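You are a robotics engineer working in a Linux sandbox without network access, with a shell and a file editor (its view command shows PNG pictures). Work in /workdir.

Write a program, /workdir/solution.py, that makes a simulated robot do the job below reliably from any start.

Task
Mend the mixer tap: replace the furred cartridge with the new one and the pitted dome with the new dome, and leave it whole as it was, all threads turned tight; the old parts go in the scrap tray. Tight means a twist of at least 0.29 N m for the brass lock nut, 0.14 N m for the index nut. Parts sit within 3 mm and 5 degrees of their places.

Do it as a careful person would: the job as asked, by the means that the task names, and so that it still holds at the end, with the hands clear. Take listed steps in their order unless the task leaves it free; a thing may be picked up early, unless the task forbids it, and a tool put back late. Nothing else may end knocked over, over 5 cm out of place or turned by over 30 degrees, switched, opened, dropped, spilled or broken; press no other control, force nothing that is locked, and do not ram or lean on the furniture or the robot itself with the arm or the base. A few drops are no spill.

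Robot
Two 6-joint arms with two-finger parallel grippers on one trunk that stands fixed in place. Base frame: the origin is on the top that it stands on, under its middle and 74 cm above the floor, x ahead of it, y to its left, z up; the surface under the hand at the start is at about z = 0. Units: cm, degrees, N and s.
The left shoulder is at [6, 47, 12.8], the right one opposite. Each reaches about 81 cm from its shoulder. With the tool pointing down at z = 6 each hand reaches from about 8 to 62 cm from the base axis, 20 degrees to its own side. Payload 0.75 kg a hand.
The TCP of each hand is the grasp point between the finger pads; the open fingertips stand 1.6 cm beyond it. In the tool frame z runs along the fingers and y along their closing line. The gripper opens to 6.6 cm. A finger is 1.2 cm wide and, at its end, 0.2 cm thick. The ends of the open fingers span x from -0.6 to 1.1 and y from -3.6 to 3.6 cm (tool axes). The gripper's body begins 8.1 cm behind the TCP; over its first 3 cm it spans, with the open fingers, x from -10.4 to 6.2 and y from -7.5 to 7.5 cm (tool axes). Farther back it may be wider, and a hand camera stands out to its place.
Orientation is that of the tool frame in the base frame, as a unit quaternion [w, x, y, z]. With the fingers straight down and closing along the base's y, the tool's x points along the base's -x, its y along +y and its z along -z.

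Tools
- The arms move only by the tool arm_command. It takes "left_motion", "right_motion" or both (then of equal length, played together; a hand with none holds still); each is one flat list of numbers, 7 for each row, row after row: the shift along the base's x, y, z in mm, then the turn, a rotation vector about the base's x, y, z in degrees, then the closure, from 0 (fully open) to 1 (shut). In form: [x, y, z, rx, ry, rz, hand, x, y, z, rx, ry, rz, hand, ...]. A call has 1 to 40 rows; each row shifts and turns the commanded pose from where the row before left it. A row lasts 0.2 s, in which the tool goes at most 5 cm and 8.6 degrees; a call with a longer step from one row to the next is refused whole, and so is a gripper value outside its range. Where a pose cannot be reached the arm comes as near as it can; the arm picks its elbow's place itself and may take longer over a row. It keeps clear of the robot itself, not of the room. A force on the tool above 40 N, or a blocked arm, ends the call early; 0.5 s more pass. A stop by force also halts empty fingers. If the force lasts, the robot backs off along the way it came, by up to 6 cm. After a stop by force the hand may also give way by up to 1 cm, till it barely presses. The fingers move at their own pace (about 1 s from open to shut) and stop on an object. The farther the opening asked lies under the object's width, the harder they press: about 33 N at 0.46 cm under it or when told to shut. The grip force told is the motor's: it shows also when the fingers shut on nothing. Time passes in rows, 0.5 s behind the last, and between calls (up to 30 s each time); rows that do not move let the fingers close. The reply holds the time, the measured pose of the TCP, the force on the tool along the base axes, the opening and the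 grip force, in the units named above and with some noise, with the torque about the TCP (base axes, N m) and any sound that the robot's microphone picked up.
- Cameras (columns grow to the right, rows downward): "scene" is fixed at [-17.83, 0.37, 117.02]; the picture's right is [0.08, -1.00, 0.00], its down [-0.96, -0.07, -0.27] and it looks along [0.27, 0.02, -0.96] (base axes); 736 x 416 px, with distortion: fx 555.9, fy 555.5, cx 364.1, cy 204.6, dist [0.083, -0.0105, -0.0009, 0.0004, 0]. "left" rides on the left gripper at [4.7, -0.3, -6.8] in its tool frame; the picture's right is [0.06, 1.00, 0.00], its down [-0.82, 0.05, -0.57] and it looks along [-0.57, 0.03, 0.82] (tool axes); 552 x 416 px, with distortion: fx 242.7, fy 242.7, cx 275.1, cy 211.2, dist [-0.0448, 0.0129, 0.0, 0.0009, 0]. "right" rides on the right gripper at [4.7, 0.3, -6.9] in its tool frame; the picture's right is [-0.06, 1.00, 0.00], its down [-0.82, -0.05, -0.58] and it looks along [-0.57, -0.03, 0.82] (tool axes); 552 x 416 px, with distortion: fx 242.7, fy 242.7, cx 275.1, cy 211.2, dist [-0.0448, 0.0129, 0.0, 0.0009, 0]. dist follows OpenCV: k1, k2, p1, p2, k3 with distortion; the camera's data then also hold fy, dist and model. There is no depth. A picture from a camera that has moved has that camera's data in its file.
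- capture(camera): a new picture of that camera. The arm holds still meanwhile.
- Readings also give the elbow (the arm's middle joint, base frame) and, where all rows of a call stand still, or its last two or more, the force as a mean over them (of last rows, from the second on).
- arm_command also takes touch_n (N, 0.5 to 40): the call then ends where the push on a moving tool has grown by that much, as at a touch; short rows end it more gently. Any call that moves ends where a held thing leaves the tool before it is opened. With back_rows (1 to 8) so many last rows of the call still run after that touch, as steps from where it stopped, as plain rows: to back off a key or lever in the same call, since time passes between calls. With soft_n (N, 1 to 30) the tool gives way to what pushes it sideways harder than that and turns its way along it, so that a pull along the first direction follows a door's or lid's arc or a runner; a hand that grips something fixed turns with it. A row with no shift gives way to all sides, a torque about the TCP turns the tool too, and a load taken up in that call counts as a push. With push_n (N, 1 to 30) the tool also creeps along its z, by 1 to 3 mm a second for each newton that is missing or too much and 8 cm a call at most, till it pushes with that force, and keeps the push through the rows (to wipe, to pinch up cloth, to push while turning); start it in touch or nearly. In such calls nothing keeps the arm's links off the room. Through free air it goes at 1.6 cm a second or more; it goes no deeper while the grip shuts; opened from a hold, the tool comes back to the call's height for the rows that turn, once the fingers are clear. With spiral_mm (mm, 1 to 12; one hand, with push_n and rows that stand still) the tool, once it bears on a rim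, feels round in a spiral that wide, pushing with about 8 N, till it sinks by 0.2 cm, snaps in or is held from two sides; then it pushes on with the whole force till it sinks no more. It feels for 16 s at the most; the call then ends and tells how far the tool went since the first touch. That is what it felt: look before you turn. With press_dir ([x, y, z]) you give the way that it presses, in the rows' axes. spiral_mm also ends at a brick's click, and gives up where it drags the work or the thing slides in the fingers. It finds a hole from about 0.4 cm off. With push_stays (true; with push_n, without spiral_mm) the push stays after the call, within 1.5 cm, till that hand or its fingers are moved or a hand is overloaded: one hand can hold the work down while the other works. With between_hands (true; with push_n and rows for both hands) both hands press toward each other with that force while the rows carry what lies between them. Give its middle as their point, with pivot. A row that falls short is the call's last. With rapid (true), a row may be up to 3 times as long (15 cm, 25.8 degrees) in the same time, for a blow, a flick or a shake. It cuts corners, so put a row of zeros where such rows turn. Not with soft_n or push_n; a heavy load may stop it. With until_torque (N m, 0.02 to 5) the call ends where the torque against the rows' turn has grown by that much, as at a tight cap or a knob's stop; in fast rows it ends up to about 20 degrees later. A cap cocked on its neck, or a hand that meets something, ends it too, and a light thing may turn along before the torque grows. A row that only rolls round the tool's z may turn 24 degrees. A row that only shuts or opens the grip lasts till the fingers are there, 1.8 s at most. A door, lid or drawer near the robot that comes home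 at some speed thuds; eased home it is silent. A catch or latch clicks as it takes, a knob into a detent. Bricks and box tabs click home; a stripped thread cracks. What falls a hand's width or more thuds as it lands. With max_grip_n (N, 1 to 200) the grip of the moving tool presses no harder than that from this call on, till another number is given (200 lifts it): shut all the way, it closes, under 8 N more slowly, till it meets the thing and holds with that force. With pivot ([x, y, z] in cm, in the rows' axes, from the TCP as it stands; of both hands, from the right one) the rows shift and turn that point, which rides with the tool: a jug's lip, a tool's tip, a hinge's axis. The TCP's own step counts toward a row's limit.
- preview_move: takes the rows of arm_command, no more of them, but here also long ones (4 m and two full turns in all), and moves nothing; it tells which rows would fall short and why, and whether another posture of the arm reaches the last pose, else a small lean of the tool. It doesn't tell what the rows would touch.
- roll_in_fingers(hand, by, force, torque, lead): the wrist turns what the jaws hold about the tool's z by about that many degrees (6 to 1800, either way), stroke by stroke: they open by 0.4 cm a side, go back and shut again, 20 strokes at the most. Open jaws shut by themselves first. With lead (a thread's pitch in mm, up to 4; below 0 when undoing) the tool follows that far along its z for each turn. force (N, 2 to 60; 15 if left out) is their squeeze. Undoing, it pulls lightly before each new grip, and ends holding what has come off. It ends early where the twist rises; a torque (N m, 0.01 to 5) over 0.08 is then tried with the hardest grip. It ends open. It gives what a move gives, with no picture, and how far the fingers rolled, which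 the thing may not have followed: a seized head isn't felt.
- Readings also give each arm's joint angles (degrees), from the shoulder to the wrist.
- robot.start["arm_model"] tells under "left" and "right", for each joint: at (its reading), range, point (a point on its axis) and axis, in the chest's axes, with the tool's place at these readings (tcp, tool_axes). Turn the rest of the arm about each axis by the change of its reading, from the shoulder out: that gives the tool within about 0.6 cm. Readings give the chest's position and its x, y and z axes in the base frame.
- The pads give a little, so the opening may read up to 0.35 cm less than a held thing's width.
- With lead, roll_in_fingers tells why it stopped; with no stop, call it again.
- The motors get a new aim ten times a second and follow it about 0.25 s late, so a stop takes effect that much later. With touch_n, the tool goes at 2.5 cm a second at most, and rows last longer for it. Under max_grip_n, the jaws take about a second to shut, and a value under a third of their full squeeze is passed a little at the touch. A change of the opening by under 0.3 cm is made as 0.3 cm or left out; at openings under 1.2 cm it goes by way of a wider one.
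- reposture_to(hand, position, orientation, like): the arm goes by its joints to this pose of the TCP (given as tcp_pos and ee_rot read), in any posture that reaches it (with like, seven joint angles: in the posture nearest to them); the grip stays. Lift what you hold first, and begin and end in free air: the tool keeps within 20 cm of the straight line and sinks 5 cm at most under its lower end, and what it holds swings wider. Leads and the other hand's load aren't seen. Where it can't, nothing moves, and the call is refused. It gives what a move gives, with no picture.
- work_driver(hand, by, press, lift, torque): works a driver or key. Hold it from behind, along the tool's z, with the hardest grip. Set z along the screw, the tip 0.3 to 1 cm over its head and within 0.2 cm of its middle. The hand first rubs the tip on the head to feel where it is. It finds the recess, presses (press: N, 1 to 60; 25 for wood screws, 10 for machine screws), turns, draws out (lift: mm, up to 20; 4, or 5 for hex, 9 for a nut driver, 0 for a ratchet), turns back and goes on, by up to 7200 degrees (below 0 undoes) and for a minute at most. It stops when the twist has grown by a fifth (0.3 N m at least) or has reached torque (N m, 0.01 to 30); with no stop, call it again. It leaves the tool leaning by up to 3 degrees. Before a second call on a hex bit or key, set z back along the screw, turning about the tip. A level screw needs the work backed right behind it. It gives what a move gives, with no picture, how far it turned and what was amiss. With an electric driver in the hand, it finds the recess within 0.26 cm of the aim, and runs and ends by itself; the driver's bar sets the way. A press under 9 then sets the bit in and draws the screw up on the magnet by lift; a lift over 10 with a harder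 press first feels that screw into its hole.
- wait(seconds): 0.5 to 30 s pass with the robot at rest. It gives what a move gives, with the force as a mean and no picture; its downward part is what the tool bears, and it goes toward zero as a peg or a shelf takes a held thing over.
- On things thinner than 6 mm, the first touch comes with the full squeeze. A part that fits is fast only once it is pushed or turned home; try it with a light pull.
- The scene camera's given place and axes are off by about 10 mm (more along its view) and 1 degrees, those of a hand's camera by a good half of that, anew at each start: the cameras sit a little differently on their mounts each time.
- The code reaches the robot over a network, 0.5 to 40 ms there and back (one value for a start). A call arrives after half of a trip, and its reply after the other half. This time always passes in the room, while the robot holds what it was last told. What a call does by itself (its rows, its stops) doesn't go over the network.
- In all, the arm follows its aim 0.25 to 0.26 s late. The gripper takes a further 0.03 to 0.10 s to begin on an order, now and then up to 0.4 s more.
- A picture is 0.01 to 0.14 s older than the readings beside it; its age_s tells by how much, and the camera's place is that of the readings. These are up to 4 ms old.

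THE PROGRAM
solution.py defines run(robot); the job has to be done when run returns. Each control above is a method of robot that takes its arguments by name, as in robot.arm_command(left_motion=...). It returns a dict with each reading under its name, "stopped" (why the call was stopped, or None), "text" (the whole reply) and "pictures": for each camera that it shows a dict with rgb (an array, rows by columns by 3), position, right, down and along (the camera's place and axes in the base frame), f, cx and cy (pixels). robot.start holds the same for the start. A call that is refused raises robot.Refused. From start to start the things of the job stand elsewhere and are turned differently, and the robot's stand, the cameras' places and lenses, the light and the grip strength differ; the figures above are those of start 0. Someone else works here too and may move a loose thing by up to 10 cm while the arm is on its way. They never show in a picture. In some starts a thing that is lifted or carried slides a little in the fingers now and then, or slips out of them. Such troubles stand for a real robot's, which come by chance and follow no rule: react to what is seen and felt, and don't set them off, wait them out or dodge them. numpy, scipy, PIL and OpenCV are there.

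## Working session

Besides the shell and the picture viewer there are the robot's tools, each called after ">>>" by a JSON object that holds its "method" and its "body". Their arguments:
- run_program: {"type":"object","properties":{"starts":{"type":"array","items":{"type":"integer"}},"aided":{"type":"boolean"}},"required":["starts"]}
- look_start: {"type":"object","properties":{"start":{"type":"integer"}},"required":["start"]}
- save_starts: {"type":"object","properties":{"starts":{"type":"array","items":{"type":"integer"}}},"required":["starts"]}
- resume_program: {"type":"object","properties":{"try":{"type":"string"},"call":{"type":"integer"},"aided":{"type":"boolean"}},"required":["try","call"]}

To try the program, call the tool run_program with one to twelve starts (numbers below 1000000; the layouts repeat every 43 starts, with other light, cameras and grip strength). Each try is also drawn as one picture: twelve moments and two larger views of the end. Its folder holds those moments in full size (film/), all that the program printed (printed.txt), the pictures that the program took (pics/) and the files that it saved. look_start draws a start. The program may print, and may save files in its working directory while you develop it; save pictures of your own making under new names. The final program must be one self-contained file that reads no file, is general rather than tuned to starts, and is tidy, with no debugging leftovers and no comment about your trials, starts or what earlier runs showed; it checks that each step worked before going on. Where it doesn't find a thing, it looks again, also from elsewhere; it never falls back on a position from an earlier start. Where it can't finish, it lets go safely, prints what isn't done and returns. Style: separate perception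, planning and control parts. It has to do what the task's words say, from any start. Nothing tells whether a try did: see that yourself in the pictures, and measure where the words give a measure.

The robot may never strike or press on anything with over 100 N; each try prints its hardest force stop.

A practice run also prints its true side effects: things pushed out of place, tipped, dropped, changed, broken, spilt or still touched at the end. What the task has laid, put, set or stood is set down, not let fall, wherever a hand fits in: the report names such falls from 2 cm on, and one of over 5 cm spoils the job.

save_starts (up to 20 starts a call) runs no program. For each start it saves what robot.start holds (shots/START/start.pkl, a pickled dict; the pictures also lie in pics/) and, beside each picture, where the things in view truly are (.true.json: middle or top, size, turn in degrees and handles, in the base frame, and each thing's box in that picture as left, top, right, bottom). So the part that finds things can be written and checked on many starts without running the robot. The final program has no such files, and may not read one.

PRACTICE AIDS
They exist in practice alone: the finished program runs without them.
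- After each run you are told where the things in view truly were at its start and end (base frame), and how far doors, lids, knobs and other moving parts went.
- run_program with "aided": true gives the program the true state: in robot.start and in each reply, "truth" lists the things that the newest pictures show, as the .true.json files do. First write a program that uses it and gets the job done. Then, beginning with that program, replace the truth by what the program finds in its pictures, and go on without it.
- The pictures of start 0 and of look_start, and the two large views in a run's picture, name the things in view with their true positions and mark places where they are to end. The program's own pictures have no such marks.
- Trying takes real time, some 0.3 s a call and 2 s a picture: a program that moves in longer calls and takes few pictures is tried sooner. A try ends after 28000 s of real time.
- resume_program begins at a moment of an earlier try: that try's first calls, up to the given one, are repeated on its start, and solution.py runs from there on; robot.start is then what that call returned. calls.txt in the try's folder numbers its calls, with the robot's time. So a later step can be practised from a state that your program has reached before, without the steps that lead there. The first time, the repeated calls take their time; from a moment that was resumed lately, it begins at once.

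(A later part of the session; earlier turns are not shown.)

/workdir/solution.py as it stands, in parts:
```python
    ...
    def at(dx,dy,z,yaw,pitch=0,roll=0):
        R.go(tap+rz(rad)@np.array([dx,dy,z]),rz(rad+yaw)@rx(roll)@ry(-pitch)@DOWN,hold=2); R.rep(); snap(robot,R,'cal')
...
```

>>> {"method": "run_program", "body": {"starts": [0,1,9], "aided": true}}

```text
start 0: the program ran to its end; ended at 61 s after 68 calls; force stops 0; side effects: none; picture: runs/006_start0/film.png
truly, at the start (base frame, cm): new cartridge middle [7.4, -9.0, 5.0], turned -125.0 degrees; new dome middle [33.2, -14.1, 2.2], turned -94.0 degrees; tap lever middle [17.3, -2.0, 19.0], turned -150.0 degrees; index nut middle [19.0, -5.0, 20.5], turned -150.0 degrees; pitted dome middle [19.0, -5.0, 15.1], turned -150.0 degrees; mixer scrap top [26.5, -38.0, 0.4], turned -91.0 degrees; tap leaflet middle [41.9, 30.2, 13.3], turned -86.0 degrees; scrap tray middle [26.5, -38.0, 1.3], turned -91.0 degrees; large float middle [0.0, -29.0, 1.3], turned -79.0 degrees
truly, at the end (base frame, cm): new cartridge middle [7.4, -9.0, 5.0], turned -125.0 degrees; new dome middle [33.2, -14.1, 2.2], turned -94.0 degrees; tap lever middle [17.3, -2.0, 19.0], turned -150.0 degrees; index nut middle [19.0, -5.0, 20.5], turned -150.0 degrees; pitted dome middle [19.0, -5.0, 15.1], turned -150.0 degrees; tap leaflet middle [41.9, 30.2, 13.3], turned -86.0 degrees; large float middle [0.0, -29.0, 1.3], turned -79.0 degrees; scrap tray middle [26.5, -38.0, 1.3], turned -91.0 degrees
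.0, 4.7] T [-0.1, 0.0, -0.1] w 6.59 0.0 q [73.0, 17.7, 0.0, 63.2, -0.9, 100.0, 80.7] pics []
 t 44.0 p [16.38 -4.16 24.36] err [ 0.25 -0.05 -0.64] rerr [-0.68  0.35 -0.94] F [1.5, 4.5, 1.4] T [-0.08, -0.01, -0.1] w 6.59 0.0 q [76.4, 17.6, 0.0, 63.3, 0.1, 99.9, 4.4] pics []
 t 45.4 p [21.88 -5.75 24.2 ] err [ 0.01  0.14 -0.8 ] rerr [-0.54  0.74 -0.21] F [2.9, 8.9, 4.1] T [-0.09, -0.01, -0.1] w 6.59 0.2 q [68.7, 17.7, 0.0, 63.4, 0.4, 99.6, -3.8] pics []
 t 46.5 p [19.15 -4.89 24.1 ] err [ 0.15  0.11 -0.9 ] rerr [-0.7   0.76  0.21] F [2.6, 8.2, 2.9] T [0.01, 0.02, 0.08] w 6.59 0.0 q [72.5, 17.6, 0.0, 63.9, 0.5, 99.4, -0.6] pics []
 t 47.6 p [18.24 -7.78 24.38] err [ 0.13  0.09 -0.62] rerr [-0.54  0.74  0.21] F [3.2, 8.7, 3.9] T [-0.09, 0.02, 0.11] w 6.59 0.1 q [72.4, 10.9, 0.0, 73.0, 0.5, 96.9, -0.5] pics []
 t 48.7 p [18.99 -5.3  24.59] err [-0.01 -0.3  -0.41] rerr [-0.16  0.6   0.21] F [-2.5, -9.3, -4.4] T [0.08, -0.03, 0.07] w 6.59 0.1 q [72.5, 16.3, 0.0, 64.7, 0.5, 99.3, -0.5] pics []
 t 49.9 p [19.93 -2.31 24.58] err [ 0.04 -0.18 -0.42] rerr [-0.25  0.53  0.21] F [-2.7, -10.8, -5.4] T [0.09, -0.03, 0.07] w 6.59 0.0 q [72.5, 24.3, 0.0, 52.5, 0.5, 103.7, -0.5] pics []
 t 51.2 p [19.06 -5.18 24.68] err [ 0.06 -0.18 -0.32] rerr [-0.43  0.51 -0.15] F [-3.8, -9.6, -6.1] T [0.09, -0.07, 0.0] w 6.59 0.0 q [72.5, 25.6, 0.0, 50.8, 0.4, 114.2, -0.1] pics []
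 t 52.7 p [19.11 -4.81 24.21] err [ 0.11  0.19 -0.79] rerr [-0.98  1.02 -0.2 ] F [3.3, 8.6, 3.2] T [-0.09, -0.03, -0.02] w 6.59 0.1 q [72.4, 10.3, 0.0, 74.5, 0.7, 86.4, -0.2] pics []
 t 54.2 p [18.81 -5.16 24.61] err [-0.19 -0.16 -0.39] rerr [-0.61  0.58 -0.32] F [-4.1, -8.2, -4.4] T [0.04, -0.08, -0.11] w 6.59 0.2 q [67.4, 17.1, 0.0, 64.4, 12.5, 100.1, -3.0] pics []
 t 56.0 p [19.05 -5.11 24.73] err [ 0.05 -0.11 -0.27] rerr [-0.18  0.62  0.33] F [-0.4, -2.1, 0.2] T [-0.08, 0.06, 0.0] w 6.59 0.1 q [77.9, 17.1, 0.0, 64.2, -11.6, 99.9, 2.8] pics []
 t 57.5 p [ 16.5  -12.45  24.59] err [-0.13  0.19 -0.41] rerr [-0.64  0.67  0.21] F [1.6, 7.0, 3.7] T [-0.06, -0.04, -0.07] w 6.59 0.2 q [72.8, 0.9, 0.0, 85.5, 0.5, 94.4, -0.1] pics []
 t 59.0 p [ 16.09 -13.7   17.74] err [-0.25 -0.1  -0.26] rerr [-0.54  0.75  0.27] F [1.7, 6.5, 1.6] T [-0.1, -0.01, -0.06] w 6.59 0.0 q [72.8, -7.1, 0.0, 108.4, 0.6, 69.5, -0.5] pics []
 t 60.7 p [ 16.49 -12.91  26.68] err [-0.14 -0.27 -0.32] rerr [-0.25  0.53  0.37] F [-1.8, -6.3, -4.8] T [0.12, 0.04, -0.01] w 6.59 0.1 q [72.7, 0.2, 0.0, 82.4, 0.4, 97.9, -0.4] pics []
1798940482.9333627

start 1: the program ran to its end; ended at 60 s after 68 calls; force stops 0; side effects: none; picture: runs/006_start1/film.png
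truly, at the start (base frame, cm): new cartridge middle [30.6, 12.4, 5.0], turned 169.0 degrees; new dome middle [37.1, -9.6, 2.2], turned -168.0 degrees; tap lever middle [22.3, 3.0, 19.0], turned -150.0 degrees; index nut middle [24.0, 0.0, 20.5], turned -150.0 degrees; pitted dome middle [24.0, 0.0, 15.1], turned -150.0 degrees; mixer scrap top [25.5, -28.1, 0.4], turned -77.0 degrees; tap leaflet middle [40.4, 41.1, 13.3], turned -85.0 degrees; scrap tray middle [25.5, -28.1, 1.3], turned -77.0 degrees; large float middle [5.0, -24.0, 1.3], turned -79.0 degrees
truly, at the end (base frame, cm): new cartridge middle [30.6, 12.4, 5.0], turned 169.0 degrees; new dome middle [37.1, -9.6, 2.2], turned -168.0 degrees; tap lever middle [22.3, 3.0, 19.0], turned -150.0 degrees; index nut middle [24.0, 0.0, 20.5], turned -150.0 degrees; pitted dome middle [24.0, 0.0, 15.1], turned -150.0 degrees; mixer scrap top [25.5, -28.1, 0.4], turned -77.0 degrees; tap leaflet middle [40.4, 41.1, 13.3], turned -85.0 degrees; scrap tray middle [25.5, -28.1, 1.3], turned -77.0 degrees; large float middle [5.0, -24.0, 1.3], turned -79.0 degrees
 F [2.0, 7.3, 3.2] T [-0.07, 0.07, -0.07] w 6.6 0.0 q [69.3, 22.2, 0.0, 56.3, -0.9, 102.0, 80.4] pics []
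 t 43.4 p [19.8  -3.24 24.45] err [-1.4  -4.31 -0.55] rerr [-0.56  1.01 -0.65] F [-1.7, -6.7, -5.0] T [0.09, 0.02, -0.04] w 6.6 0.1 q [72.1, 22.2, 0.0, 56.1, 0.9, 102.7, 3.9] pics []
 t 44.7 p [25.32 -5.31 24.46] err [-1.48 -4.24 -0.54] rerr [-0.21  1.11 -0.39] F [1.5, 2.3, 0.5] T [-0.01, -0.01, -0.11] w 6.6 0.0 q [64.8, 22.1, 0.0, 56.2, 0.9, 102.4, -3.8] pics []
 t 45.8 p [22.77 -4.2  24.3 ] err [-1.23 -4.2  -0.7 ] rerr [-0.46  1.07  0.18] F [4.0, 7.3, 4.3] T [-0.07, 0.04, 0.1] w 6.6 0.1 q [68.2, 22.1, 0.0, 56.5, 0.9, 102.2, -0.9] pics []
 t 47.0 p [21.71 -6.88 24.28] err [-1.22 -4.08 -0.72] rerr [-0.68  1.2   0.18] F [4.0, 9.1, 3.9] T [-0.08, 0.04, 0.05] w 6.6 0.0 q [68.2, 15.5, 0.0, 66.6, 0.9, 99.0, -0.9] pics []
 t 48.1 p [22.63 -4.59 24.8 ] err [-1.37 -4.59 -0.2 ] rerr [-0.14  1.01  0.02] F [-2.9, -9.0, -5.1] T [0.09, 0.01, 0.11] w 6.6 0.0 q [68.2, 21.2, 0.0, 57.0, 0.9, 102.4, -0.7] pics []
 t 49.2 p [23.72 -1.61 24.68] err [-1.35 -4.41 -0.32] rerr [-0.24  0.95 -0.14] F [-3.5, -11.5, -5.2] T [0.09, 0.02, 0.08] w 6.6 0.0 q [68.3, 30.3, 0.0, 42.3, 0.9, 108.0, -0.4] pics []
 t 50.5 p [22.66 -4.3  24.86] err [-1.34 -4.3  -0.14] rerr [ 0.36  0.96 -0.16] F [-1.3, -3.9, -0.8] T [0.09, 0.01, 0.12] w 6.6 0.1 q [68.3, 31.6, 0.0, 40.3, 1.0, 118.1, -0.2] pics []
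 t 52.0 p [22.61 -4.15 24.24] err [-1.39 -4.15 -0.76] rerr [-0.77  1.27 -0.21] F [2.8, 9.7, 3.3] T [-0.09, 0.01, -0.06] w 6.6 0.1 q [68.4, 14.2, 0.0, 69.0, 1.0, 88.1, -0.4] pics []
 t 53.6 p [22.27 -4.31 24.76] err [-1.73 -4.31 -0.24] rerr [-0.23  0.92  0.02] F [-5.2, -9.0, -4.2] T [0.04, -0.09, -0.03] w 6.6 0.0 q [63.6, 21.8, 0.0, 57.1, 13.0, 102.7, -2.8] pics []
 t 55.3 p [22.51 -4.27 24.81] err [-1.49 -4.27 -0.19] rerr [0.1  1.26 0.37] F [-0.1, -4.9, -1.5] T [-0.01, 0.05, 0.09] w 6.6 0.1 q [73.5, 21.9, 0.0, 56.6, -11.0, 102.6, 1.7] pics []
 t 56.8 p [ 19.22 -11.53  24.53] err [-1.92 -4.06 -0.47] rerr [-0.24  0.95  0.02] F [2.0, 7.7, 3.4] T [-0.12, -0.02, -0.07] w 6.6 0.0 q [69.1, 4.2, 0.0, 81.5, 0.8, 94.9, 0.0] pics []
 t 58.3 p [ 18.83 -12.51  17.89] err [-1.95 -4.11 -0.11] rerr [-0.4   1.08  0.2 ] F [2.2, 5.4, 1.7] T [-0.05, 0.06, -0.03] w 6.6 0.1 q [69.1, -3.5, 0.0, 104.1, 1.0, 70.2, -0.4] pics []
 t 60.0 p [ 19.24 -11.94  26.97] err [-1.9  -4.47 -0.03] rerr [0.08 0.89 0.34] F [-3.3, -6.0, -4.5] T [0.11, -0.08, -0.05] w 6.6 0.0 q [68.9, 3.8, 0.0, 77.4, 0.9, 99.1, -0.5] pics []
1798940481.9208362

start 9: the program ran to its end; ended at 60 s after 68 calls; force stops 0; side effects: none; picture: runs/006_start9/film.png
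truly, at the start (base frame, cm): new cartridge middle [31.4, -18.4, 5.0], turned 126.0 degrees; new dome middle [49.3, -12.5, 2.2], turned -105.0 degrees; tap lever middle [32.3, -2.0, 19.0], turned -150.0 degrees; index nut middle [34.0, -5.0, 20.5], turned -150.0 degrees; pitted dome middle [34.0, -5.0, 15.1], turned -150.0 degrees; mixer scrap top [37.2, -37.9, 0.4], turned -97.0 degrees; scrap tray middle [37.2, -37.9, 1.3], turned -97.0 degrees; large float middle [15.0, -29.0, 1.3], turned -79.0 degrees
truly, at the end (base frame, cm): new cartridge middle [31.4, -18.4, 5.0], turned 126.0 degrees; new dome middle [49.3, -12.5, 2.2], turned -105.0 degrees; tap lever middle [32.3, -2.0, 19.0], turned -150.0 degrees; index nut middle [34.0, -5.0, 20.5], turned -150.0 degrees; pitted dome middle [34.0, -5.0, 15.1], turned -150.0 degrees; mixer scrap top [37.2, -37.9, 0.4], turned -97.0 degrees; large float middle [15.0, -29.0, 1.3], turned -79.0 degrees; scrap tray middle [37.2, -37.9, 1.3], turned -97.0 degrees
.37 -0.44] F [4.3, 5.8, 2.7] T [-0.07, 0.0, -0.11] w 6.6 0.1 q [56.7, 23.1, 0.0, 55.0, -0.9, 102.5, 80.5] pics []
 t 43.3 p [29.39 -6.88 23.87] err [-2.11 -3.54 -1.13] rerr [-0.28  0.76 -0.77] F [4.0, 5.6, 3.0] T [-0.11, -0.02, -0.08] w 6.6 0.0 q [59.5, 23.0, 0.0, 56.0, 0.5, 101.6, 4.0] pics []
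 t 44.7 p [ 34.06 -10.06  23.86] err [-2.44 -3.4  -1.14] rerr [-0.28  1.02 -0.1 ] F [1.3, 3.7, 0.5] T [0.06, -0.05, -0.07] w 6.6 0.1 q [52.5, 23.1, 0.0, 55.8, 0.6, 101.9, -3.6] pics []
 t 45.8 p [31.76 -8.44 23.87] err [-2.24 -3.44 -1.13] rerr [-0.39  0.96  0.15] F [1.3, 2.2, -0.2] T [0.01, 0.01, 0.06] w 6.6 0.1 q [56.0, 23.0, 0.0, 55.9, 0.6, 102.0, -0.5] pics []
 t 46.9 p [ 30.08 -11.    23.99] err [-2.26 -3.5  -1.01] rerr [-0.23  0.92  0.15] F [4.8, 8.3, 2.9] T [-0.05, 0.04, 0.01] w 6.6 0.1 q [55.9, 15.5, 0.0, 67.1, 0.6, 98.1, -0.5] pics []
 t 48.0 p [31.46 -8.87 24.41] err [-2.54 -3.87 -0.59] rerr [0.03 0.67 0.15] F [-5.7, -8.4, -5.3] T [0.06, -0.03, 0.01] w 6.6 0.1 q [56.0, 21.5, 0.0, 57.3, 0.6, 101.5, -0.5] pics []
 t 49.2 p [33.2  -6.26 24.54] err [-2.46 -3.76 -0.46] rerr [0.19 0.62 0.31] F [-7.0, -10.8, -6.5] T [0.12, -0.01, 0.03] w 6.6 0.1 q [56.0, 30.7, 0.0, 41.8, 0.6, 107.7, -0.4] pics []
 t 50.5 p [31.65 -8.64 24.6 ] err [-2.35 -3.64 -0.4 ] rerr [0.46 0.4  0.06] F [-6.4, -9.3, -5.8] T [0.04, -0.08, 0.03] w 6.6 0.1 q [56.0, 32.4, 0.0, 39.5, 0.6, 118.0, -0.2] pics []
 t 52.0 p [31.79 -8.48 23.93] err [-2.21 -3.48 -1.07] rerr [-0.34  0.84  0.  ] F [5.8, 9.3, 4.7] T [-0.08, 0.09, 0.01] w 6.6 0.0 q [55.9, 14.7, 0.0, 69.0, 0.6, 87.2, -0.3] pics []
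 t 53.5 p [31.37 -8.56 24.45] err [-2.63 -3.56 -0.55] rerr [-0.22  0.37 -0.1 ] F [-7.8, -7.4, -4.7] T [0.04, -0.1, -0.06] w 6.6 0.1 q [51.4, 22.3, 0.0, 56.8, 12.4, 102.1, -2.4] pics []
 t 55.3 p [31.71 -8.75 24.53] err [-2.29 -3.75 -0.47] rerr [0.11 0.77 0.19] F [-4.4, -8.8, -3.6] T [0.01, 0.05, 0.11] w 6.6 0.1 q [61.0, 22.4, 0.0, 56.4, -11.5, 102.3, 2.1] pics []
 t 56.8 p [ 27.2  -14.78  24.37] err [-2.36 -3.12 -0.63] rerr [-0.01  0.51  0.15] F [3.0, 3.6, 0.4] T [0.05, -0.09, -0.05] w 6.6 0.0 q [56.5, 5.4, 0.0, 80.4, 0.4, 94.6, -0.1] pics []
 t 58.3 p [ 26.51 -15.84  17.58] err [-2.5  -3.35 -0.42] rerr [0.11 0.67 0.42] F [3.0, 6.0, 1.7] T [-0.1, 0.04, -0.1] w 6.6 0.0 q [56.3, -2.7, 0.0, 103.9, 0.7, 69.2, -0.7] pics []
 t 60.1 p [ 26.98 -15.18  26.66] err [-2.58 -3.52 -0.34] rerr [0.23 0.78 0.15] F [-4.7, -4.2, -3.9] T [0.04, -0.08, -0.04] w 6.6 0.0 q [56.2, 5.0, 0.0, 76.4, 0.7, 98.8, -0.2] pics []
1798940482.0144448
```

```bash
cd /workdir; ls runs; ls runs/*_start9; head -1 runs/*_start9/printed.txt;  tail -1 runs/*_start9/printed.txt
```

```text
002_start1
005_start0
006_start0
006_start1
006_start9
calls.txt
film
film.png
log.pkl
pics
printed.txt
solution.py
/workdir/runs/006_start9 1798940439.4583054
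1798940482.0144448
```

```bash
cd /workdir; cat > dev/cam.py <<'E'
import numpy as np, cv2, pickle
from scipy.spatial.transform import Rotation as Rot
np.set_printoptions(precision=2, suppress=True, linewidth=200)
def quat2R(q): return Rot.from_quat([q[1],q[2],q[3],q[0]]).as_matrix()
def rv(v): return Rot.from_rotvec(np.radians(v)).as_matrix()
def camR(p):
    R=np.array([p['right'],p['down'],p['along']]).T
    u,_,v=np.linalg.svd(R); return u@v
def projc(p,Xc):
    Xc=np.atleast_2d(Xc); x=Xc[:,0]/Xc[:,2]; y=Xc[:,1]/Xc[:,2]; k1,k2,p1,p2,k3=p['dist']
    r2=x*x+y*y; d=1+k1*r2+k2*r2*r2+k3*r2**3
    return np.c_[p['f']*(x*d+2*p1*x*y+p2*(r2+2*x*x))+p['cx'],p['fy']*(y*d+p1*(r2+2*y*y)+2*p2*x*y)+p['cy']]
def proj(p,X,R=None,c=None):
    R=camR(p) if R is None else R; c=p['position'] if c is None else c
    return projc(p,(np.atleast_2d(X)-c)@R)
def rays(p,uv):
    K=np.array([[p['f'],0,p['cx']],[0,p['fy'],p['cy']],[0,0,1]])
    n=cv2.undistortPointsIter(np.array(uv,float).reshape(-1,1,2),K,np.array(p['dist'],float),None,None,(3,30,1e-9)).reshape(-1,2)
    return np.c_[n,np.ones(len(n))]
def load(run): return pickle.load(open(f'/workdir/runs/{run}/log.pkl','rb'))
def grid(ims,cols,out,sc=1):
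    ims=[cv2.resize(i,None,fx=sc,fy=sc,interpolation=cv2.INTER_CUBIC if sc>1 else cv2.INTER_AREA) for i in ims]
    while len(ims)%cols: ims.append(np.zeros_like(ims[0]))
    cv2.imwrite(out,np.vstack([np.hstack(ims[i:i+cols]) for i in range(0,len(ims),cols)])[:,:,::-1])
E
cat > dev/t1.py <<'E'
from cam import *
ims=[]
for run in ('006_start0','006_start1','006_start9'):
    D=load(run); T={x['name']:x for x in D['start']['truth']}
    for i in (9,12,16,):
        e=D['log'][i]; p=e['pic']; im=p['rgb'].copy()
        tap=np.array(T['index nut']['centre']); c=np.array(T['new cartridge']['centre']); d=np.array(T['new dome']['centre'])
        for a,b in ((tap+[0,0,.8],tap*[1,1,0]),(c+[0,0,5],c-[0,0,5]),(d+[0,0,2.2],d-[0,0,2.2])):
            uv=proj(p,np.array([a,b])).round().astype(int); cv2.line(im,tuple(uv[0]),tuple(uv[1]),(255,255,0),1); cv2.circle(im,tuple(uv[0]),2,(0,255,0),-1)
        ims.append(im)
    p=D['log'][0]['pic']; r=D['log'][0]['read']; Rt=quat2R(r['right_ee_rot'])
    print(Rt.T@(p['position']-r['right_tcp_pos']), (Rt.T@camR(p)).T.round(3).tolist(),p['f'],p['cx'],p['cy'],p['dist'])
grid(ims,3,'../view/a.png')
E
cd dev; python3 t1.py
```

```text
[ 4.66  0.28 -6.92] [[-0.059, 0.998, -0.001], [-0.816, -0.049, -0.576], [-0.575, -0.033, 0.818]] 242.7 275.1 211.2 [-0.04  0.01  0.    0.    0.  ]
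[ 4.63  0.27 -6.91] [[-0.06, 0.998, 0.002], [-0.818, -0.048, -0.574], [-0.573, -0.036, 0.819]] 242.7 275.1 211.2 [-0.04  0.01  0.    0.    0.  ]
[ 4.61  0.3  -6.92] [[-0.06, 0.998, -0.001], [-0.815, -0.05, -0.577], [-0.576, -0.034, 0.817]] 242.7 275.1 211.2 [-0.04  0.01  0.    0.    0.  ]
```

View /workdir/view/a.png

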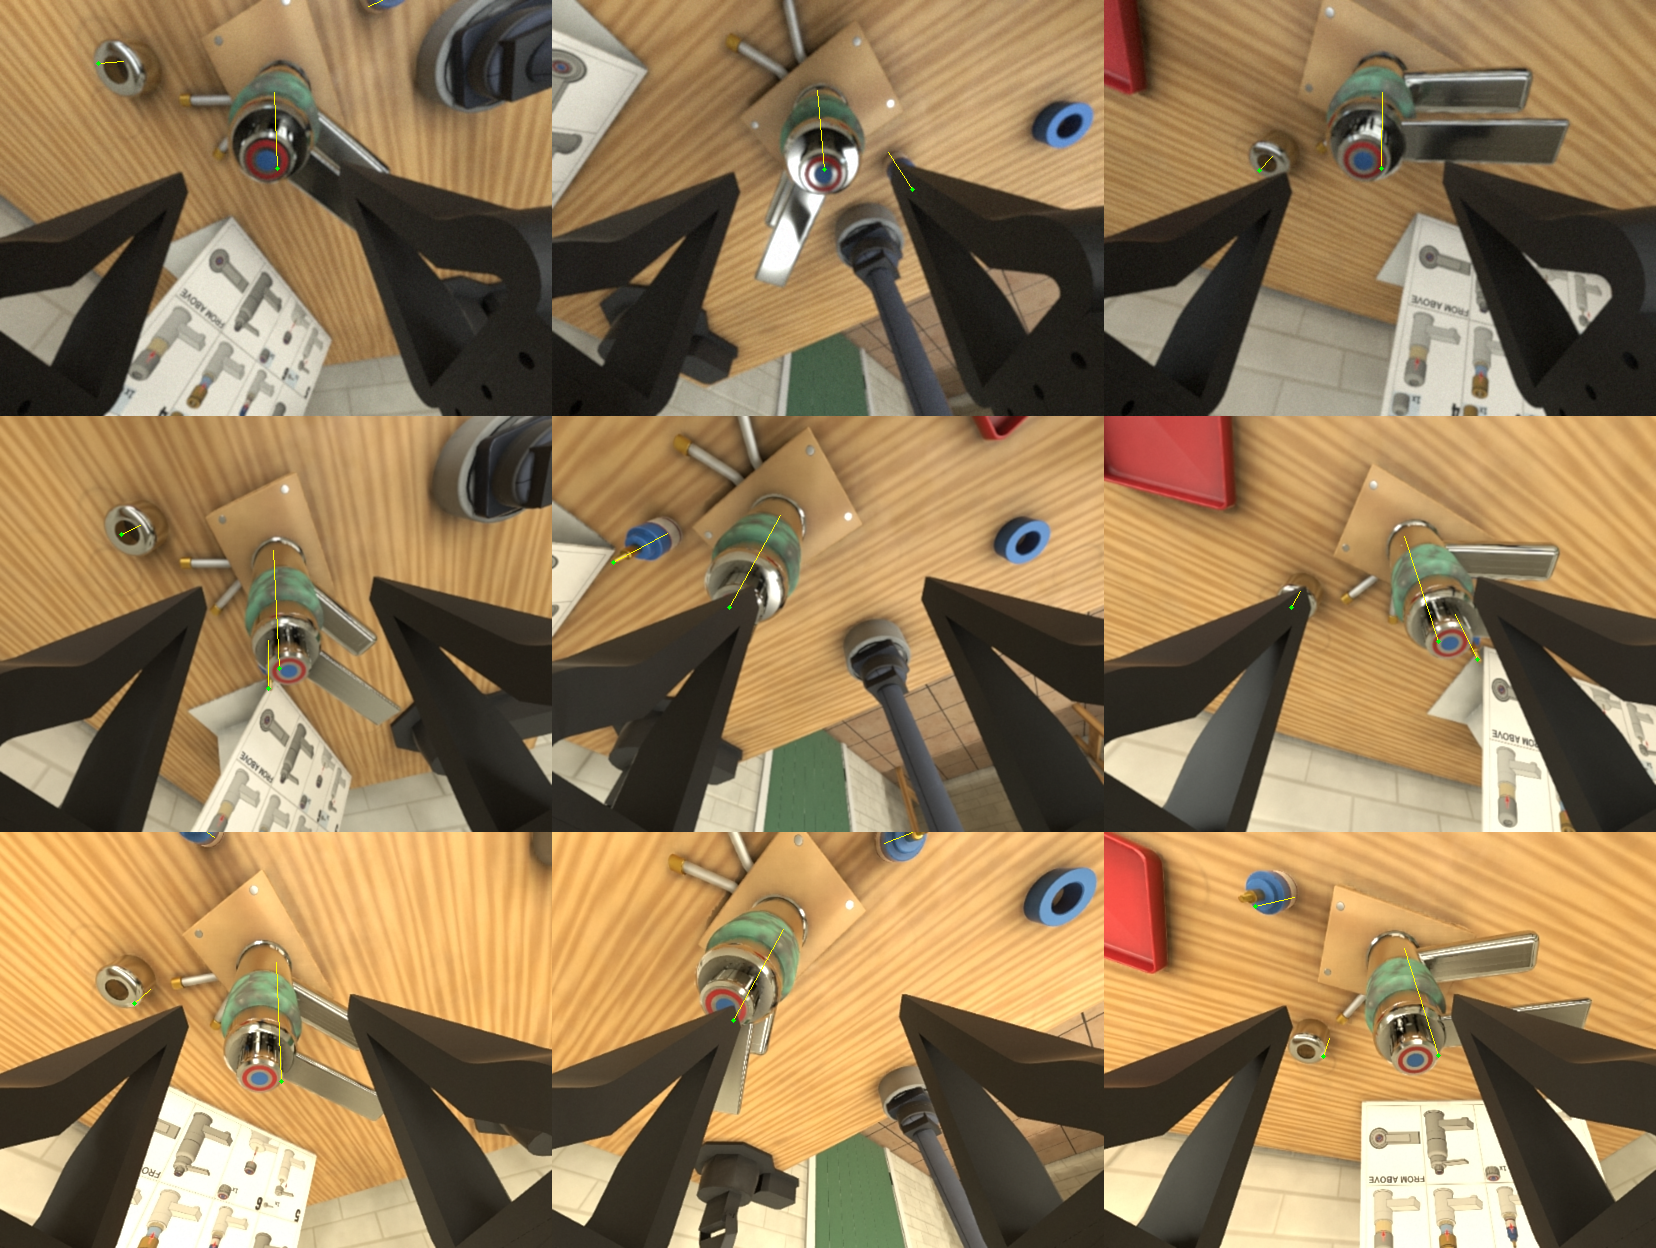

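```bash
cd /workdir/dev; cat > t2.py <<'E'
from cam import *
D=load('006_start1'); T={x['name']:x for x in D['start']['truth']}
tap=np.array(T['index nut']['centre'])*[1,1,0]
obs={9:[(285,73),(222,103)],12:[(258,34),(296,100),(157,105)],16:[(269,68),(240,131)]}
for z in (2,3,4,5):
  print(z)
  for i,uv in obs.items():
    p=D['log'][i]['pic']; d=rays(p,uv)@camR(p).T
    X=p['position']+d*((z-p['position'][2])/d[:,2])[:,None]
    print('  ',i,(X-tap)[:,:2].round(1).tolist())
ims=[D['log'][i]['pic']['rgb'] for i in (0,2,4,5)]
D=load('006_start9')
ims+=[D['log'][i]['pic']['rgb'] for i in (0,3)]
grid(ims,3,'../view/a.png',1.15)
E
python3 t2.py
```

```text
2
   9 [[-4.0, -5.8], [3.4, -6.1]]
   12 [[3.1, -6.8], [-4.3, -6.6], [4.4, 6.4]]
   16 [[-3.6, -5.9], [3.9, -6.2]]
3
   9 [[-4.0, -5.9], [3.2, -6.2]]
   12 [[3.0, -6.8], [-4.1, -6.6], [4.3, 5.9]]
   16 [[-3.6, -5.9], [3.6, -6.2]]
4
   9 [[-4.0, -6.0], [3.0, -6.2]]
   12 [[3.0, -6.8], [-3.9, -6.6], [4.2, 5.5]]
   16 [[-3.7, -5.9], [3.2, -6.2]]
5
   9 [[-4.0, -6.1], [2.7, -6.3]]
   12 [[3.0, -6.8], [-3.6, -6.6], [4.2, 5.0]]
   16 [[-3.8, -5.9], [2.9, -6.2]]
```

View /workdir/view/a.png

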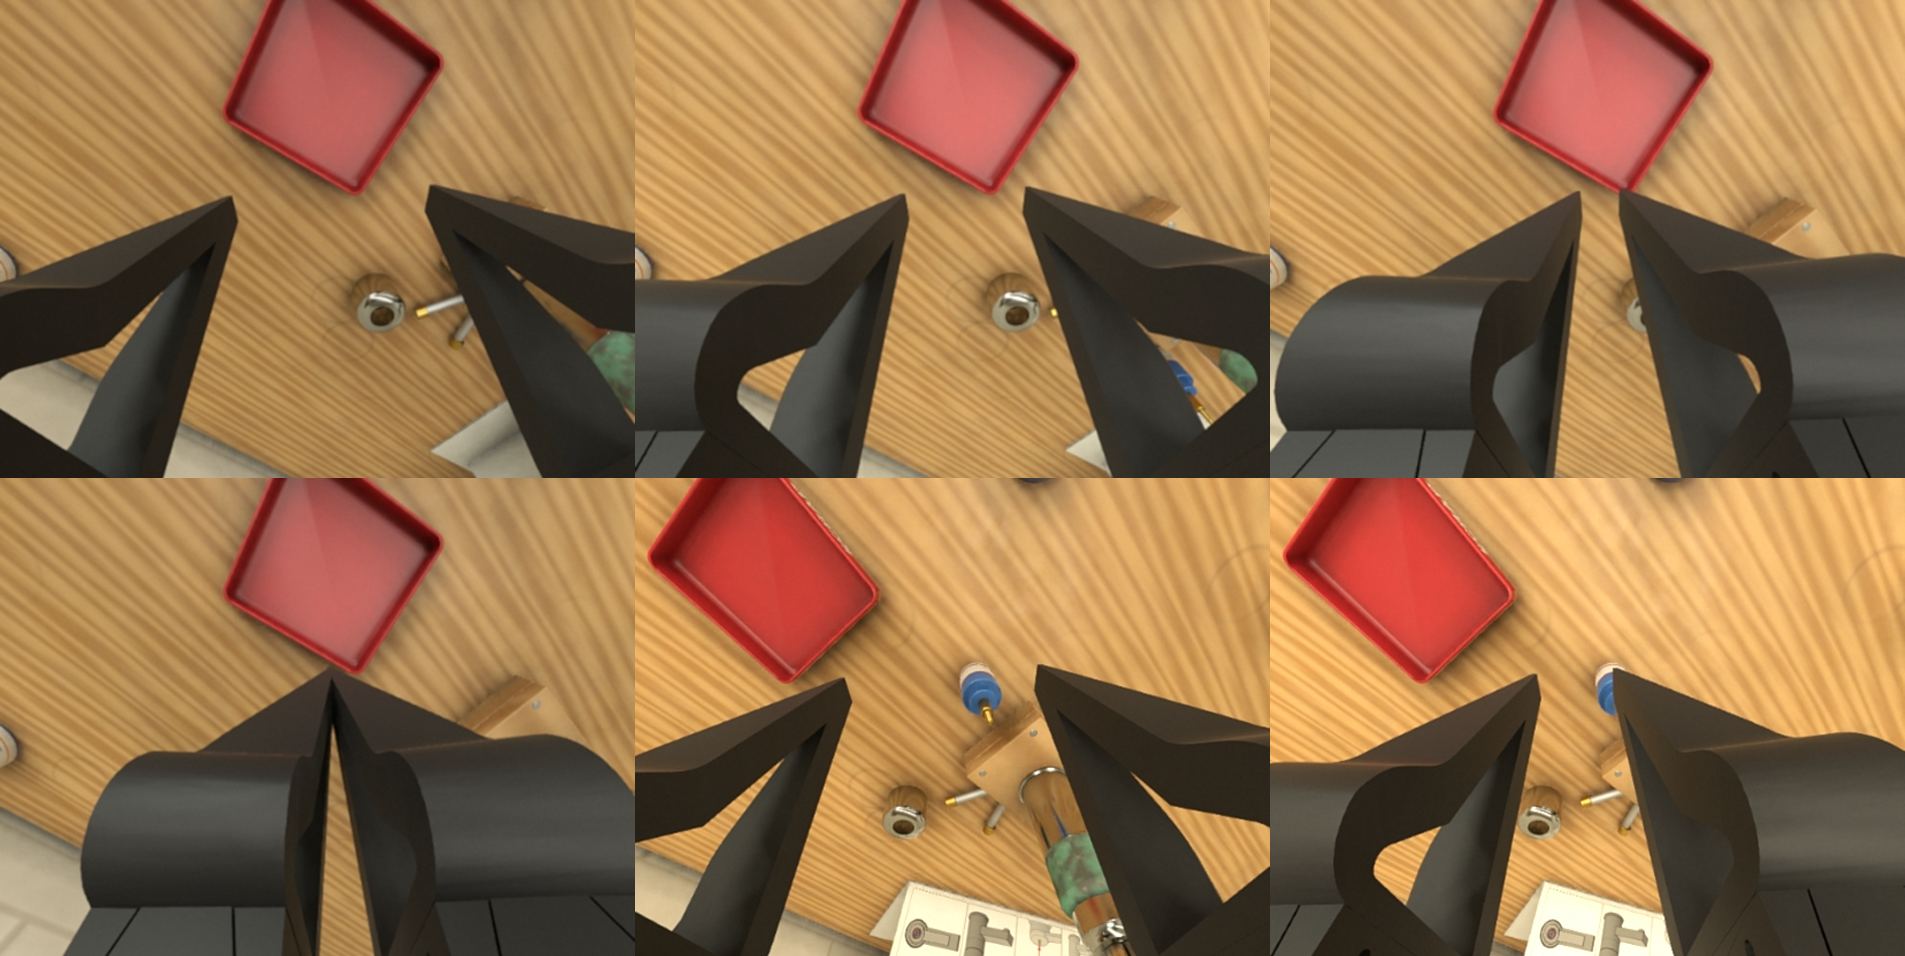

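```bash
cd /workdir/dev; cat > kin.py <<'E'
from cam import *
class Kin:
    def __init__(s,start,side='right'):
        m=start['arm_model'][side]; idx=[0,1,3,4,5,6]
        s.at=np.array(m['at'])[idx]; s.pt=np.array(m['point'])[idx]+[0,0,12.8]; s.ax=np.array(m['axis'])[idx]; s.ax/=np.linalg.norm(s.ax,axis=1)[:,None]
        s.tcp=np.array(m['tcp'])+[0,0,12.8]; R=np.array(m['tool_axes']).T; u,_,v=np.linalg.svd(R); s.R=u@v
    def fk(s,q,full=False):
        R=np.eye(3); t=np.zeros(3); P=[];A=[]
        for i in range(6):
            P.append(R@s.pt[i]+t); A.append(R@s.ax[i])
            Ri=rv(s.ax[i]*(q[i]-s.at[i])); t=R@(s.pt[i]-Ri@s.pt[i])+t; R=R@Ri
        if full: return R@s.tcp+t,R@s.R,np.array(P),np.array(A)
        return R@s.tcp+t,R@s.R
def q6(r,side='right'): return np.array(r[side+'_joint angles'])[[0,1,3,4,5,6]]
E
cat > t3.py <<'E'
from kin import *
from scipy.optimize import least_squares
import sys
def blobs(rgb):
    f=rgb.astype(np.float32)+1
    b=np.log(f[...,2]/f[...,0])
    s=cv2.GaussianBlur(b,(0,0),1.5)-cv2.GaussianBlur(b,(0,0),4)
    return s,b
def peak(s,uv,r):
    u,v=np.round(uv).astype(int); H,W=s.shape
    if not(3<u<W-3 and 3<v<H-3): return None
    x0,y0=max(u-r,1),max(v-r,1); w=s[y0:min(v+r+1,H-1),x0:min(u+r+1,W-1)]
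    j,i=np.unravel_index(w.argmax(),w.shape); x,y=x0+i,y0+j
    if s[y,x]<0.12 or s[y,x]<s[y-1:y+2,x-1:x+2].max(): return None
    dx=(s[y,x-1]-s[y,x+1])/(2*(s[y,x-1]+s[y,x+1]-2*s[y,x])); dy=(s[y-1,x]-s[y+1,x])/(2*(s[y-1,x]+s[y+1,x]-2*s[y,x]))
    return np.array([x+dx,y+dy])
def dot(rgb,uv):
    f=cv2.GaussianBlur(rgb.astype(np.float32),(0,0),1)
    m=(f[...,2]>1.25*f[...,0])&(f[...,2]>50)
    n,l,st,c=cv2.connectedComponentsWithStats(m.astype(np.uint8))
    best=None
    for k in range(1,n):
        if st[k,4]>60 and np.linalg.norm(c[k]-uv)<35 and st[k,4]>0.7*st[k,2]*st[k,3] and abs(st[k,2]-st[k,3])<0.3*st[k,2]: best=c[k]
    return best
def analyse(run):
    D=load(run); T={x['name']:x for x in D['start']['truth']}; K=Kin(D['start'])
    tap=np.array(T['index nut']['centre'])*[1,1,0]
    L=[e for e in D['log'] if e['tag']=='cal']
    S=[blobs(e['pic']['rgb'])[0] for e in L]
    def pts(x): 
        a,b,z=x[12:15]; return tap+np.array([[a,b,z],[a,-b,z],[-a,b,z],[-a,-b,z],[0,0,21.3]])
    def campose(e,x):
        q=q6(e['read']); p0,R0=K.fk(q); p1,R1=K.fk(q+x[:6]); p=e['pic']
        Rc=R0.T@camR(p); tc=R0.T@(p['position']-p0)
        return R1@Rc@rv(x[9:12]), p1+R1@(tc+x[6:9])
    x0=np.r_[np.zeros(12),3.6,6,3]; x=x0.copy(); sig=np.r_[[3]*6,[.4]*3,[.5]*3,1,1,1]
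    for rad in (22,10,6,4):
        O=[]
        for i,e in enumerate(L):
            R,c=campose(e,x); uv=proj(e['pic'],pts(x),R,c)
            for k in range(4):
                o=peak(S[i],uv[k],rad)
                if o is not None:
                    rgb=e['pic']['rgb'].astype(float); u,v=o.round().astype(int)
                    ring=np.array([rgb[min(415,max(0,int(v+7*np.sin(a)))),min(551,max(0,int(u+7*np.cos(a))))] for a in np.arange(0,6.28,.5)])
                    if (ring[:,0]>1.3*ring[:,2]).all() and ring[:,0].min()>70: O.append((i,k,o))
            o=dot(e['pic']['rgb'],uv[4])
            if o is not None: O.append((i,4,o))
        def res(x):
            C=[campose(e,x) for e in L]; P=pts(x)
            return np.r_[np.concatenate([proj(L[i]['pic'],P[k],*C[i])[0]-o for i,k,o in O]),(x-x0)/sig]
        x=least_squares(res,x,loss='soft_l1').x
    r=res(x)[:2*len(O)].reshape(-1,2)
    print(run,'n',len(O),'rms',np.sqrt((r**2).mean()),'med',np.median(abs(r)),'\n dq',x[:6],'cam t',x[6:9],'cam r',x[9:12],'board',x[12:])
    for i,e in enumerate(L):
        q=q6(e['read']); p0,R0=K.fk(q); p1,R1=K.fk(q+x[:6])
        if len(sys.argv)>2: print(i,q,'dp',p1-p0,'dr',Rot.from_matrix(R1@R0.T).as_rotvec(degrees=True),'fkerr',p0-e['read']['right_tcp_pos'],' '.join('%d:%s'%(k,rr.round(1)) for (ii,k,o),rr in zip(O,r) if ii==i))
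    print(' dp',p1-p0,'dr',Rot.from_matrix(R1@R0.T).as_rotvec(degrees=True))
if __name__=='__main__':
    for run in sys.argv[1].split(','): analyse(run)
E
python3 t3.py 006_start0 v; python3 t3.py 006_start1,006_start9
```

```text
006_start0 n 68 rms 0.3083635722907744 med 0.16074729613825411 
 dq [ 1.92  0.57 -0.37 -4.49 -0.64  5.08] cam t [ 0.32  0.49 -0.75] cam r [0.1  0.55 0.4 ] board [3.39 6.6  4.29]
0 [ 72.2   7.3  63.6   0.6 109.7   0.1] dp [ 0.33  0.4  -0.16] dr [-0.69 -4.26 -4.6 ] fkerr [0.03 0.01 0.01] 1:[0.3 0.1] 3:[0.1 0.2] 4:[ 0.6 -0.3]
1 [ 72.3  23.4  39.7   0.6 117.4   0.2] dp [ 0.05  0.46 -0.24] dr [-0.62 -4.03 -5.17] fkerr [ 0.02 -0.    0.02] 1:[0.1 0. ] 3:[-0.   0.1] 4:[ 0.3 -0.1]
2 [ 72.3  19.8  54.9   0.6 106.4   0.2] dp [ 0.14  0.43 -0.22] dr [-0.71 -4.39 -4.32] fkerr [ 0.05  0.02 -0.02] 1:[ 0.1 -0. ] 4:[0.5 0.3]
3 [72.4 18.1 63.9  0.6 99.1  0.2] dp [ 0.18  0.41 -0.22] dr [-0.73 -4.5  -3.76] fkerr [-0.03 -0.01 -0.03] 1:[-0.1 -0.1] 4:[-0.   0.3]
4 [ 72.4  18.4  56.    0.6 106.2   0.2] dp [ 0.16  0.43 -0.22] dr [-0.69 -4.34 -4.34] fkerr [-0.01  0.02 -0.03] 1:[-0.1 -0.1] 3:[-0.   0.3] 4:[0.  0.2]
5 [ 72.4  18.6  62.2   0.8 100.7 -39.9] dp [ 0.17  0.41 -0.23] dr [-0.76 -4.52 -3.85] fkerr [ 0.02  0.01 -0.01] 1:[-0.2 -0.2] 4:[0.1 0.2]
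6 [ 72.4  18.5  62.2   0.9 101.7 -79.7] dp [ 0.18  0.41 -0.23] dr [-0.79 -4.59 -3.86] fkerr [-0.02  0.01  0.06] 0:[-0.2 -0.5] 1:[-0. -0.] 3:[0.1 0.5] 4:[-0.5  0.1]
7 [  72.4   18.5   61.7    0.6  102.3 -119.8] dp [ 0.18  0.42 -0.22] dr [-0.77 -4.6  -3.89] fkerr [ 0.02 -0.03  0.04] 0:[-0.1 -0.7] 1:[ 0.1 -0. ] 3:[-0.2  0.3] 4:[-0.3 -0.5]
8 [ 72.4  18.6  61.8   0.8 101.3 -80.6] dp [ 0.17  0.42 -0.23] dr [-0.76 -4.53 -3.88] fkerr [-0.    0.01 -0.03] 0:[-0.3 -0.3] 1:[-0.1 -0. ] 3:[0.  0.5] 4:[-0.3  0.5]
9 [ 72.4  18.   63.2   0.6 100.   -0.8] dp [ 0.18  0.41 -0.22] dr [-0.74 -4.5  -3.82] fkerr [-0.01 -0.   -0.02] 1:[-0.2 -0.3] 4:[ 0.1 -0.2]
10 [72.6 17.7 63.9 -0.1 99.6 39.7] dp [ 0.18  0.42 -0.19] dr [-0.66 -4.53 -3.78] fkerr [-0.01  0.01 -0.04] 1:[-0.2 -0.1] 4:[-0.2 -0.3]
11 [ 72.7  17.7  63.6  -0.6 100.2  79.9] dp [ 0.19  0.42 -0.18] dr [-0.62 -4.56 -3.79] fkerr [ 0.02 -0.01 -0.05] 3:[0.1 0.2] 4:[0.1 0.1]
12 [ 72.9  17.7  63.1  -0.9 100.8 119.8] dp [ 0.18  0.43 -0.17] dr [-0.58 -4.58 -3.83] fkerr [ 0.    0.01 -0.04] 0:[-0.1  0.8] 3:[0.1 0.1] 4:[-0.  -0.2]
13 [ 73.   17.7  63.2  -0.9 100.   80.7] dp [ 0.18  0.43 -0.17] dr [-0.56 -4.52 -3.82] fkerr [-0.    0.01 -0.05] 3:[0.2 0.6] 4:[-0.1  0.3]
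14 [76.4 17.6 63.3  0.1 99.9  4.4] dp [ 0.15  0.43 -0.2 ] dr [-0.37 -4.51 -3.84] fkerr [-0.04  0.03  0.01] 1:[-0.  -0.4] 3:[-0.4  0.2] 4:[-0.1  0.1]
15 [68.7 17.7 63.4  0.4 99.6 -3.8] dp [ 0.21  0.4  -0.21] dr [-0.99 -4.41 -3.83] fkerr [ 0.05 -0.02  0.04] 1:[ 0.1 -0.1] 4:[ 0.8 -0.5]
16 [72.5 17.6 63.9  0.5 99.4 -0.6] dp [ 0.18  0.42 -0.21] dr [-0.71 -4.48 -3.8 ] fkerr [-0.05  0.02 -0.04] 1:[-0.1  0.3] 4:[-0.5  0.5]
17 [72.4 10.9 73.   0.5 96.9 -0.5] dp [ 0.29  0.4  -0.18] dr [-0.72 -4.5  -3.61] fkerr [ 0.02 -0.01 -0.03] 1:[ 0.3 -0.5] 3:[ 0. -0.] 4:[ 0.6 -0.1]
18 [72.5 16.3 64.7  0.5 99.3 -0.5] dp [ 0.2   0.41 -0.2 ] dr [-0.7  -4.43 -3.84] fkerr [-0.02  0.    0.06] 1:[0.  0.1] 4:[0.2 0.1]
19 [ 72.5  24.3  52.5   0.5 103.7  -0.5] dp [ 0.07  0.43 -0.24] dr [-0.69 -4.38 -4.16] fkerr [-0.02  0.01 -0.01] 0:[-0.4  0.2] 4:[-0.5 -0. ]
20 [ 72.5  25.6  50.8   0.4 114.2  -0.1] dp [ 0.08  0.42 -0.27] dr [-0.94 -5.23 -4.11] fkerr [-0.    0.02  0.03] 1:[-0.  -0.1] 3:[0.  0.1] 4:[-0. -0.]
21 [72.4 10.3 74.5  0.7 86.4 -0.2] dp [ 0.2   0.42 -0.15] dr [-0.5  -3.68 -3.48] fkerr [ 0.01 -0.02  0.03] 4:[-0.1 -0.3]
22 [ 67.4  17.1  64.4  12.5 100.1  -3. ] dp [ 0.17  0.32 -0.53] dr [-2.11 -4.06 -3.85] fkerr [0.   0.02 0.05] 1:[-0.2 -0. ] 4:[1. 0.]
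23 [ 77.9  17.1  64.2 -11.6  99.9   2.8] dp [0.14 0.53 0.11] dr [ 0.71 -4.79 -3.54] fkerr [-0.02  0.01 -0.04] 1:[-0.4 -0.5] 4:[-0.7 -0.1]
24 [72.8  0.9 85.5  0.5 94.4 -0.1] dp [ 0.46  0.36 -0.13] dr [-0.7  -4.52 -3.41] fkerr [ 0.01 -0.02  0.03] 1:[0.5 0. ] 3:[0.3 0.3]
25 [ 72.8  -7.1 108.4   0.6  69.5  -0.5] dp [ 0.4   0.36 -0.06] dr [-0.44 -3.58 -2.19] fkerr [ 0.02  0.02 -0.03] 1:[ 0.5 -0.4] 2:[-0.5 -0.1] 3:[ 0.  -0.1]
26 [72.7  0.2 82.4  0.4 97.9 -0.4] dp [ 0.47  0.37 -0.12] dr [-0.68 -4.47 -3.71] fkerr [-0.02 -0.02 -0.01] 1:[ 0.4 -0.2] 3:[ 0.2 -0. ] 4:[ 0.7 -0.2]
 dp [ 0.47  0.37 -0.12] dr [-0.68 -4.47 -3.71]
006_start1 n 77 rms 3.866058184715196 med 0.15589333377417347 
 dq [-0.12  0.09 -0.1  -0.13  0.38 -1.6 ] cam t [ 0.11 -0.49 -0.02] cam r [-0.07  0.13  0.08] board [3.41 6.61 4.29]
 dp [ 0.09 -0.12 -0.01] dr [-0.38  0.02  1.46]
006_start9 n 77 rms 0.5534143673594729 med 0.24477307191810382 
 dq [ 0.33 -0.46  0.76  0.47 -1.49 -3.86] cam t [ 0.16  0.31 -0.05] cam r [-0.01  0.39  0.11] board [3.45 6.63 3.97]
 dp [-0.21  0.38 -0.08] dr [ 1.28 -0.33  4.24]
```

```bash
cd /workdir/dev; cat > t4.py <<'E'
from cam import *
D=load('006_start1')
im=D['log'][0]['pic']['rgb']; g=lambda a:(255*(a/255.)**0.55).astype(np.uint8)
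a=cv2.resize(g(im[140:416,0:552]),None,fx=2.4,fy=2.4,interpolation=cv2.INTER_CUBIC)
b=cv2.resize(g(im[150:219,360:420]),None,fx=9.6,fy=9.6,interpolation=cv2.INTER_CUBIC)
cv2.imwrite('../view/a.png',np.hstack([a,b])[:,:,::-1])
for e in D['log'][:6]: print(e['read']['right_grip_width'],e['read']['right_gripper_force'])
E
python3 t4.py
```

```text
6.6 0.1
5.3 0.1
4.0 0.1
2.6 0.1
1.29 0.1
0.0 26.3
```

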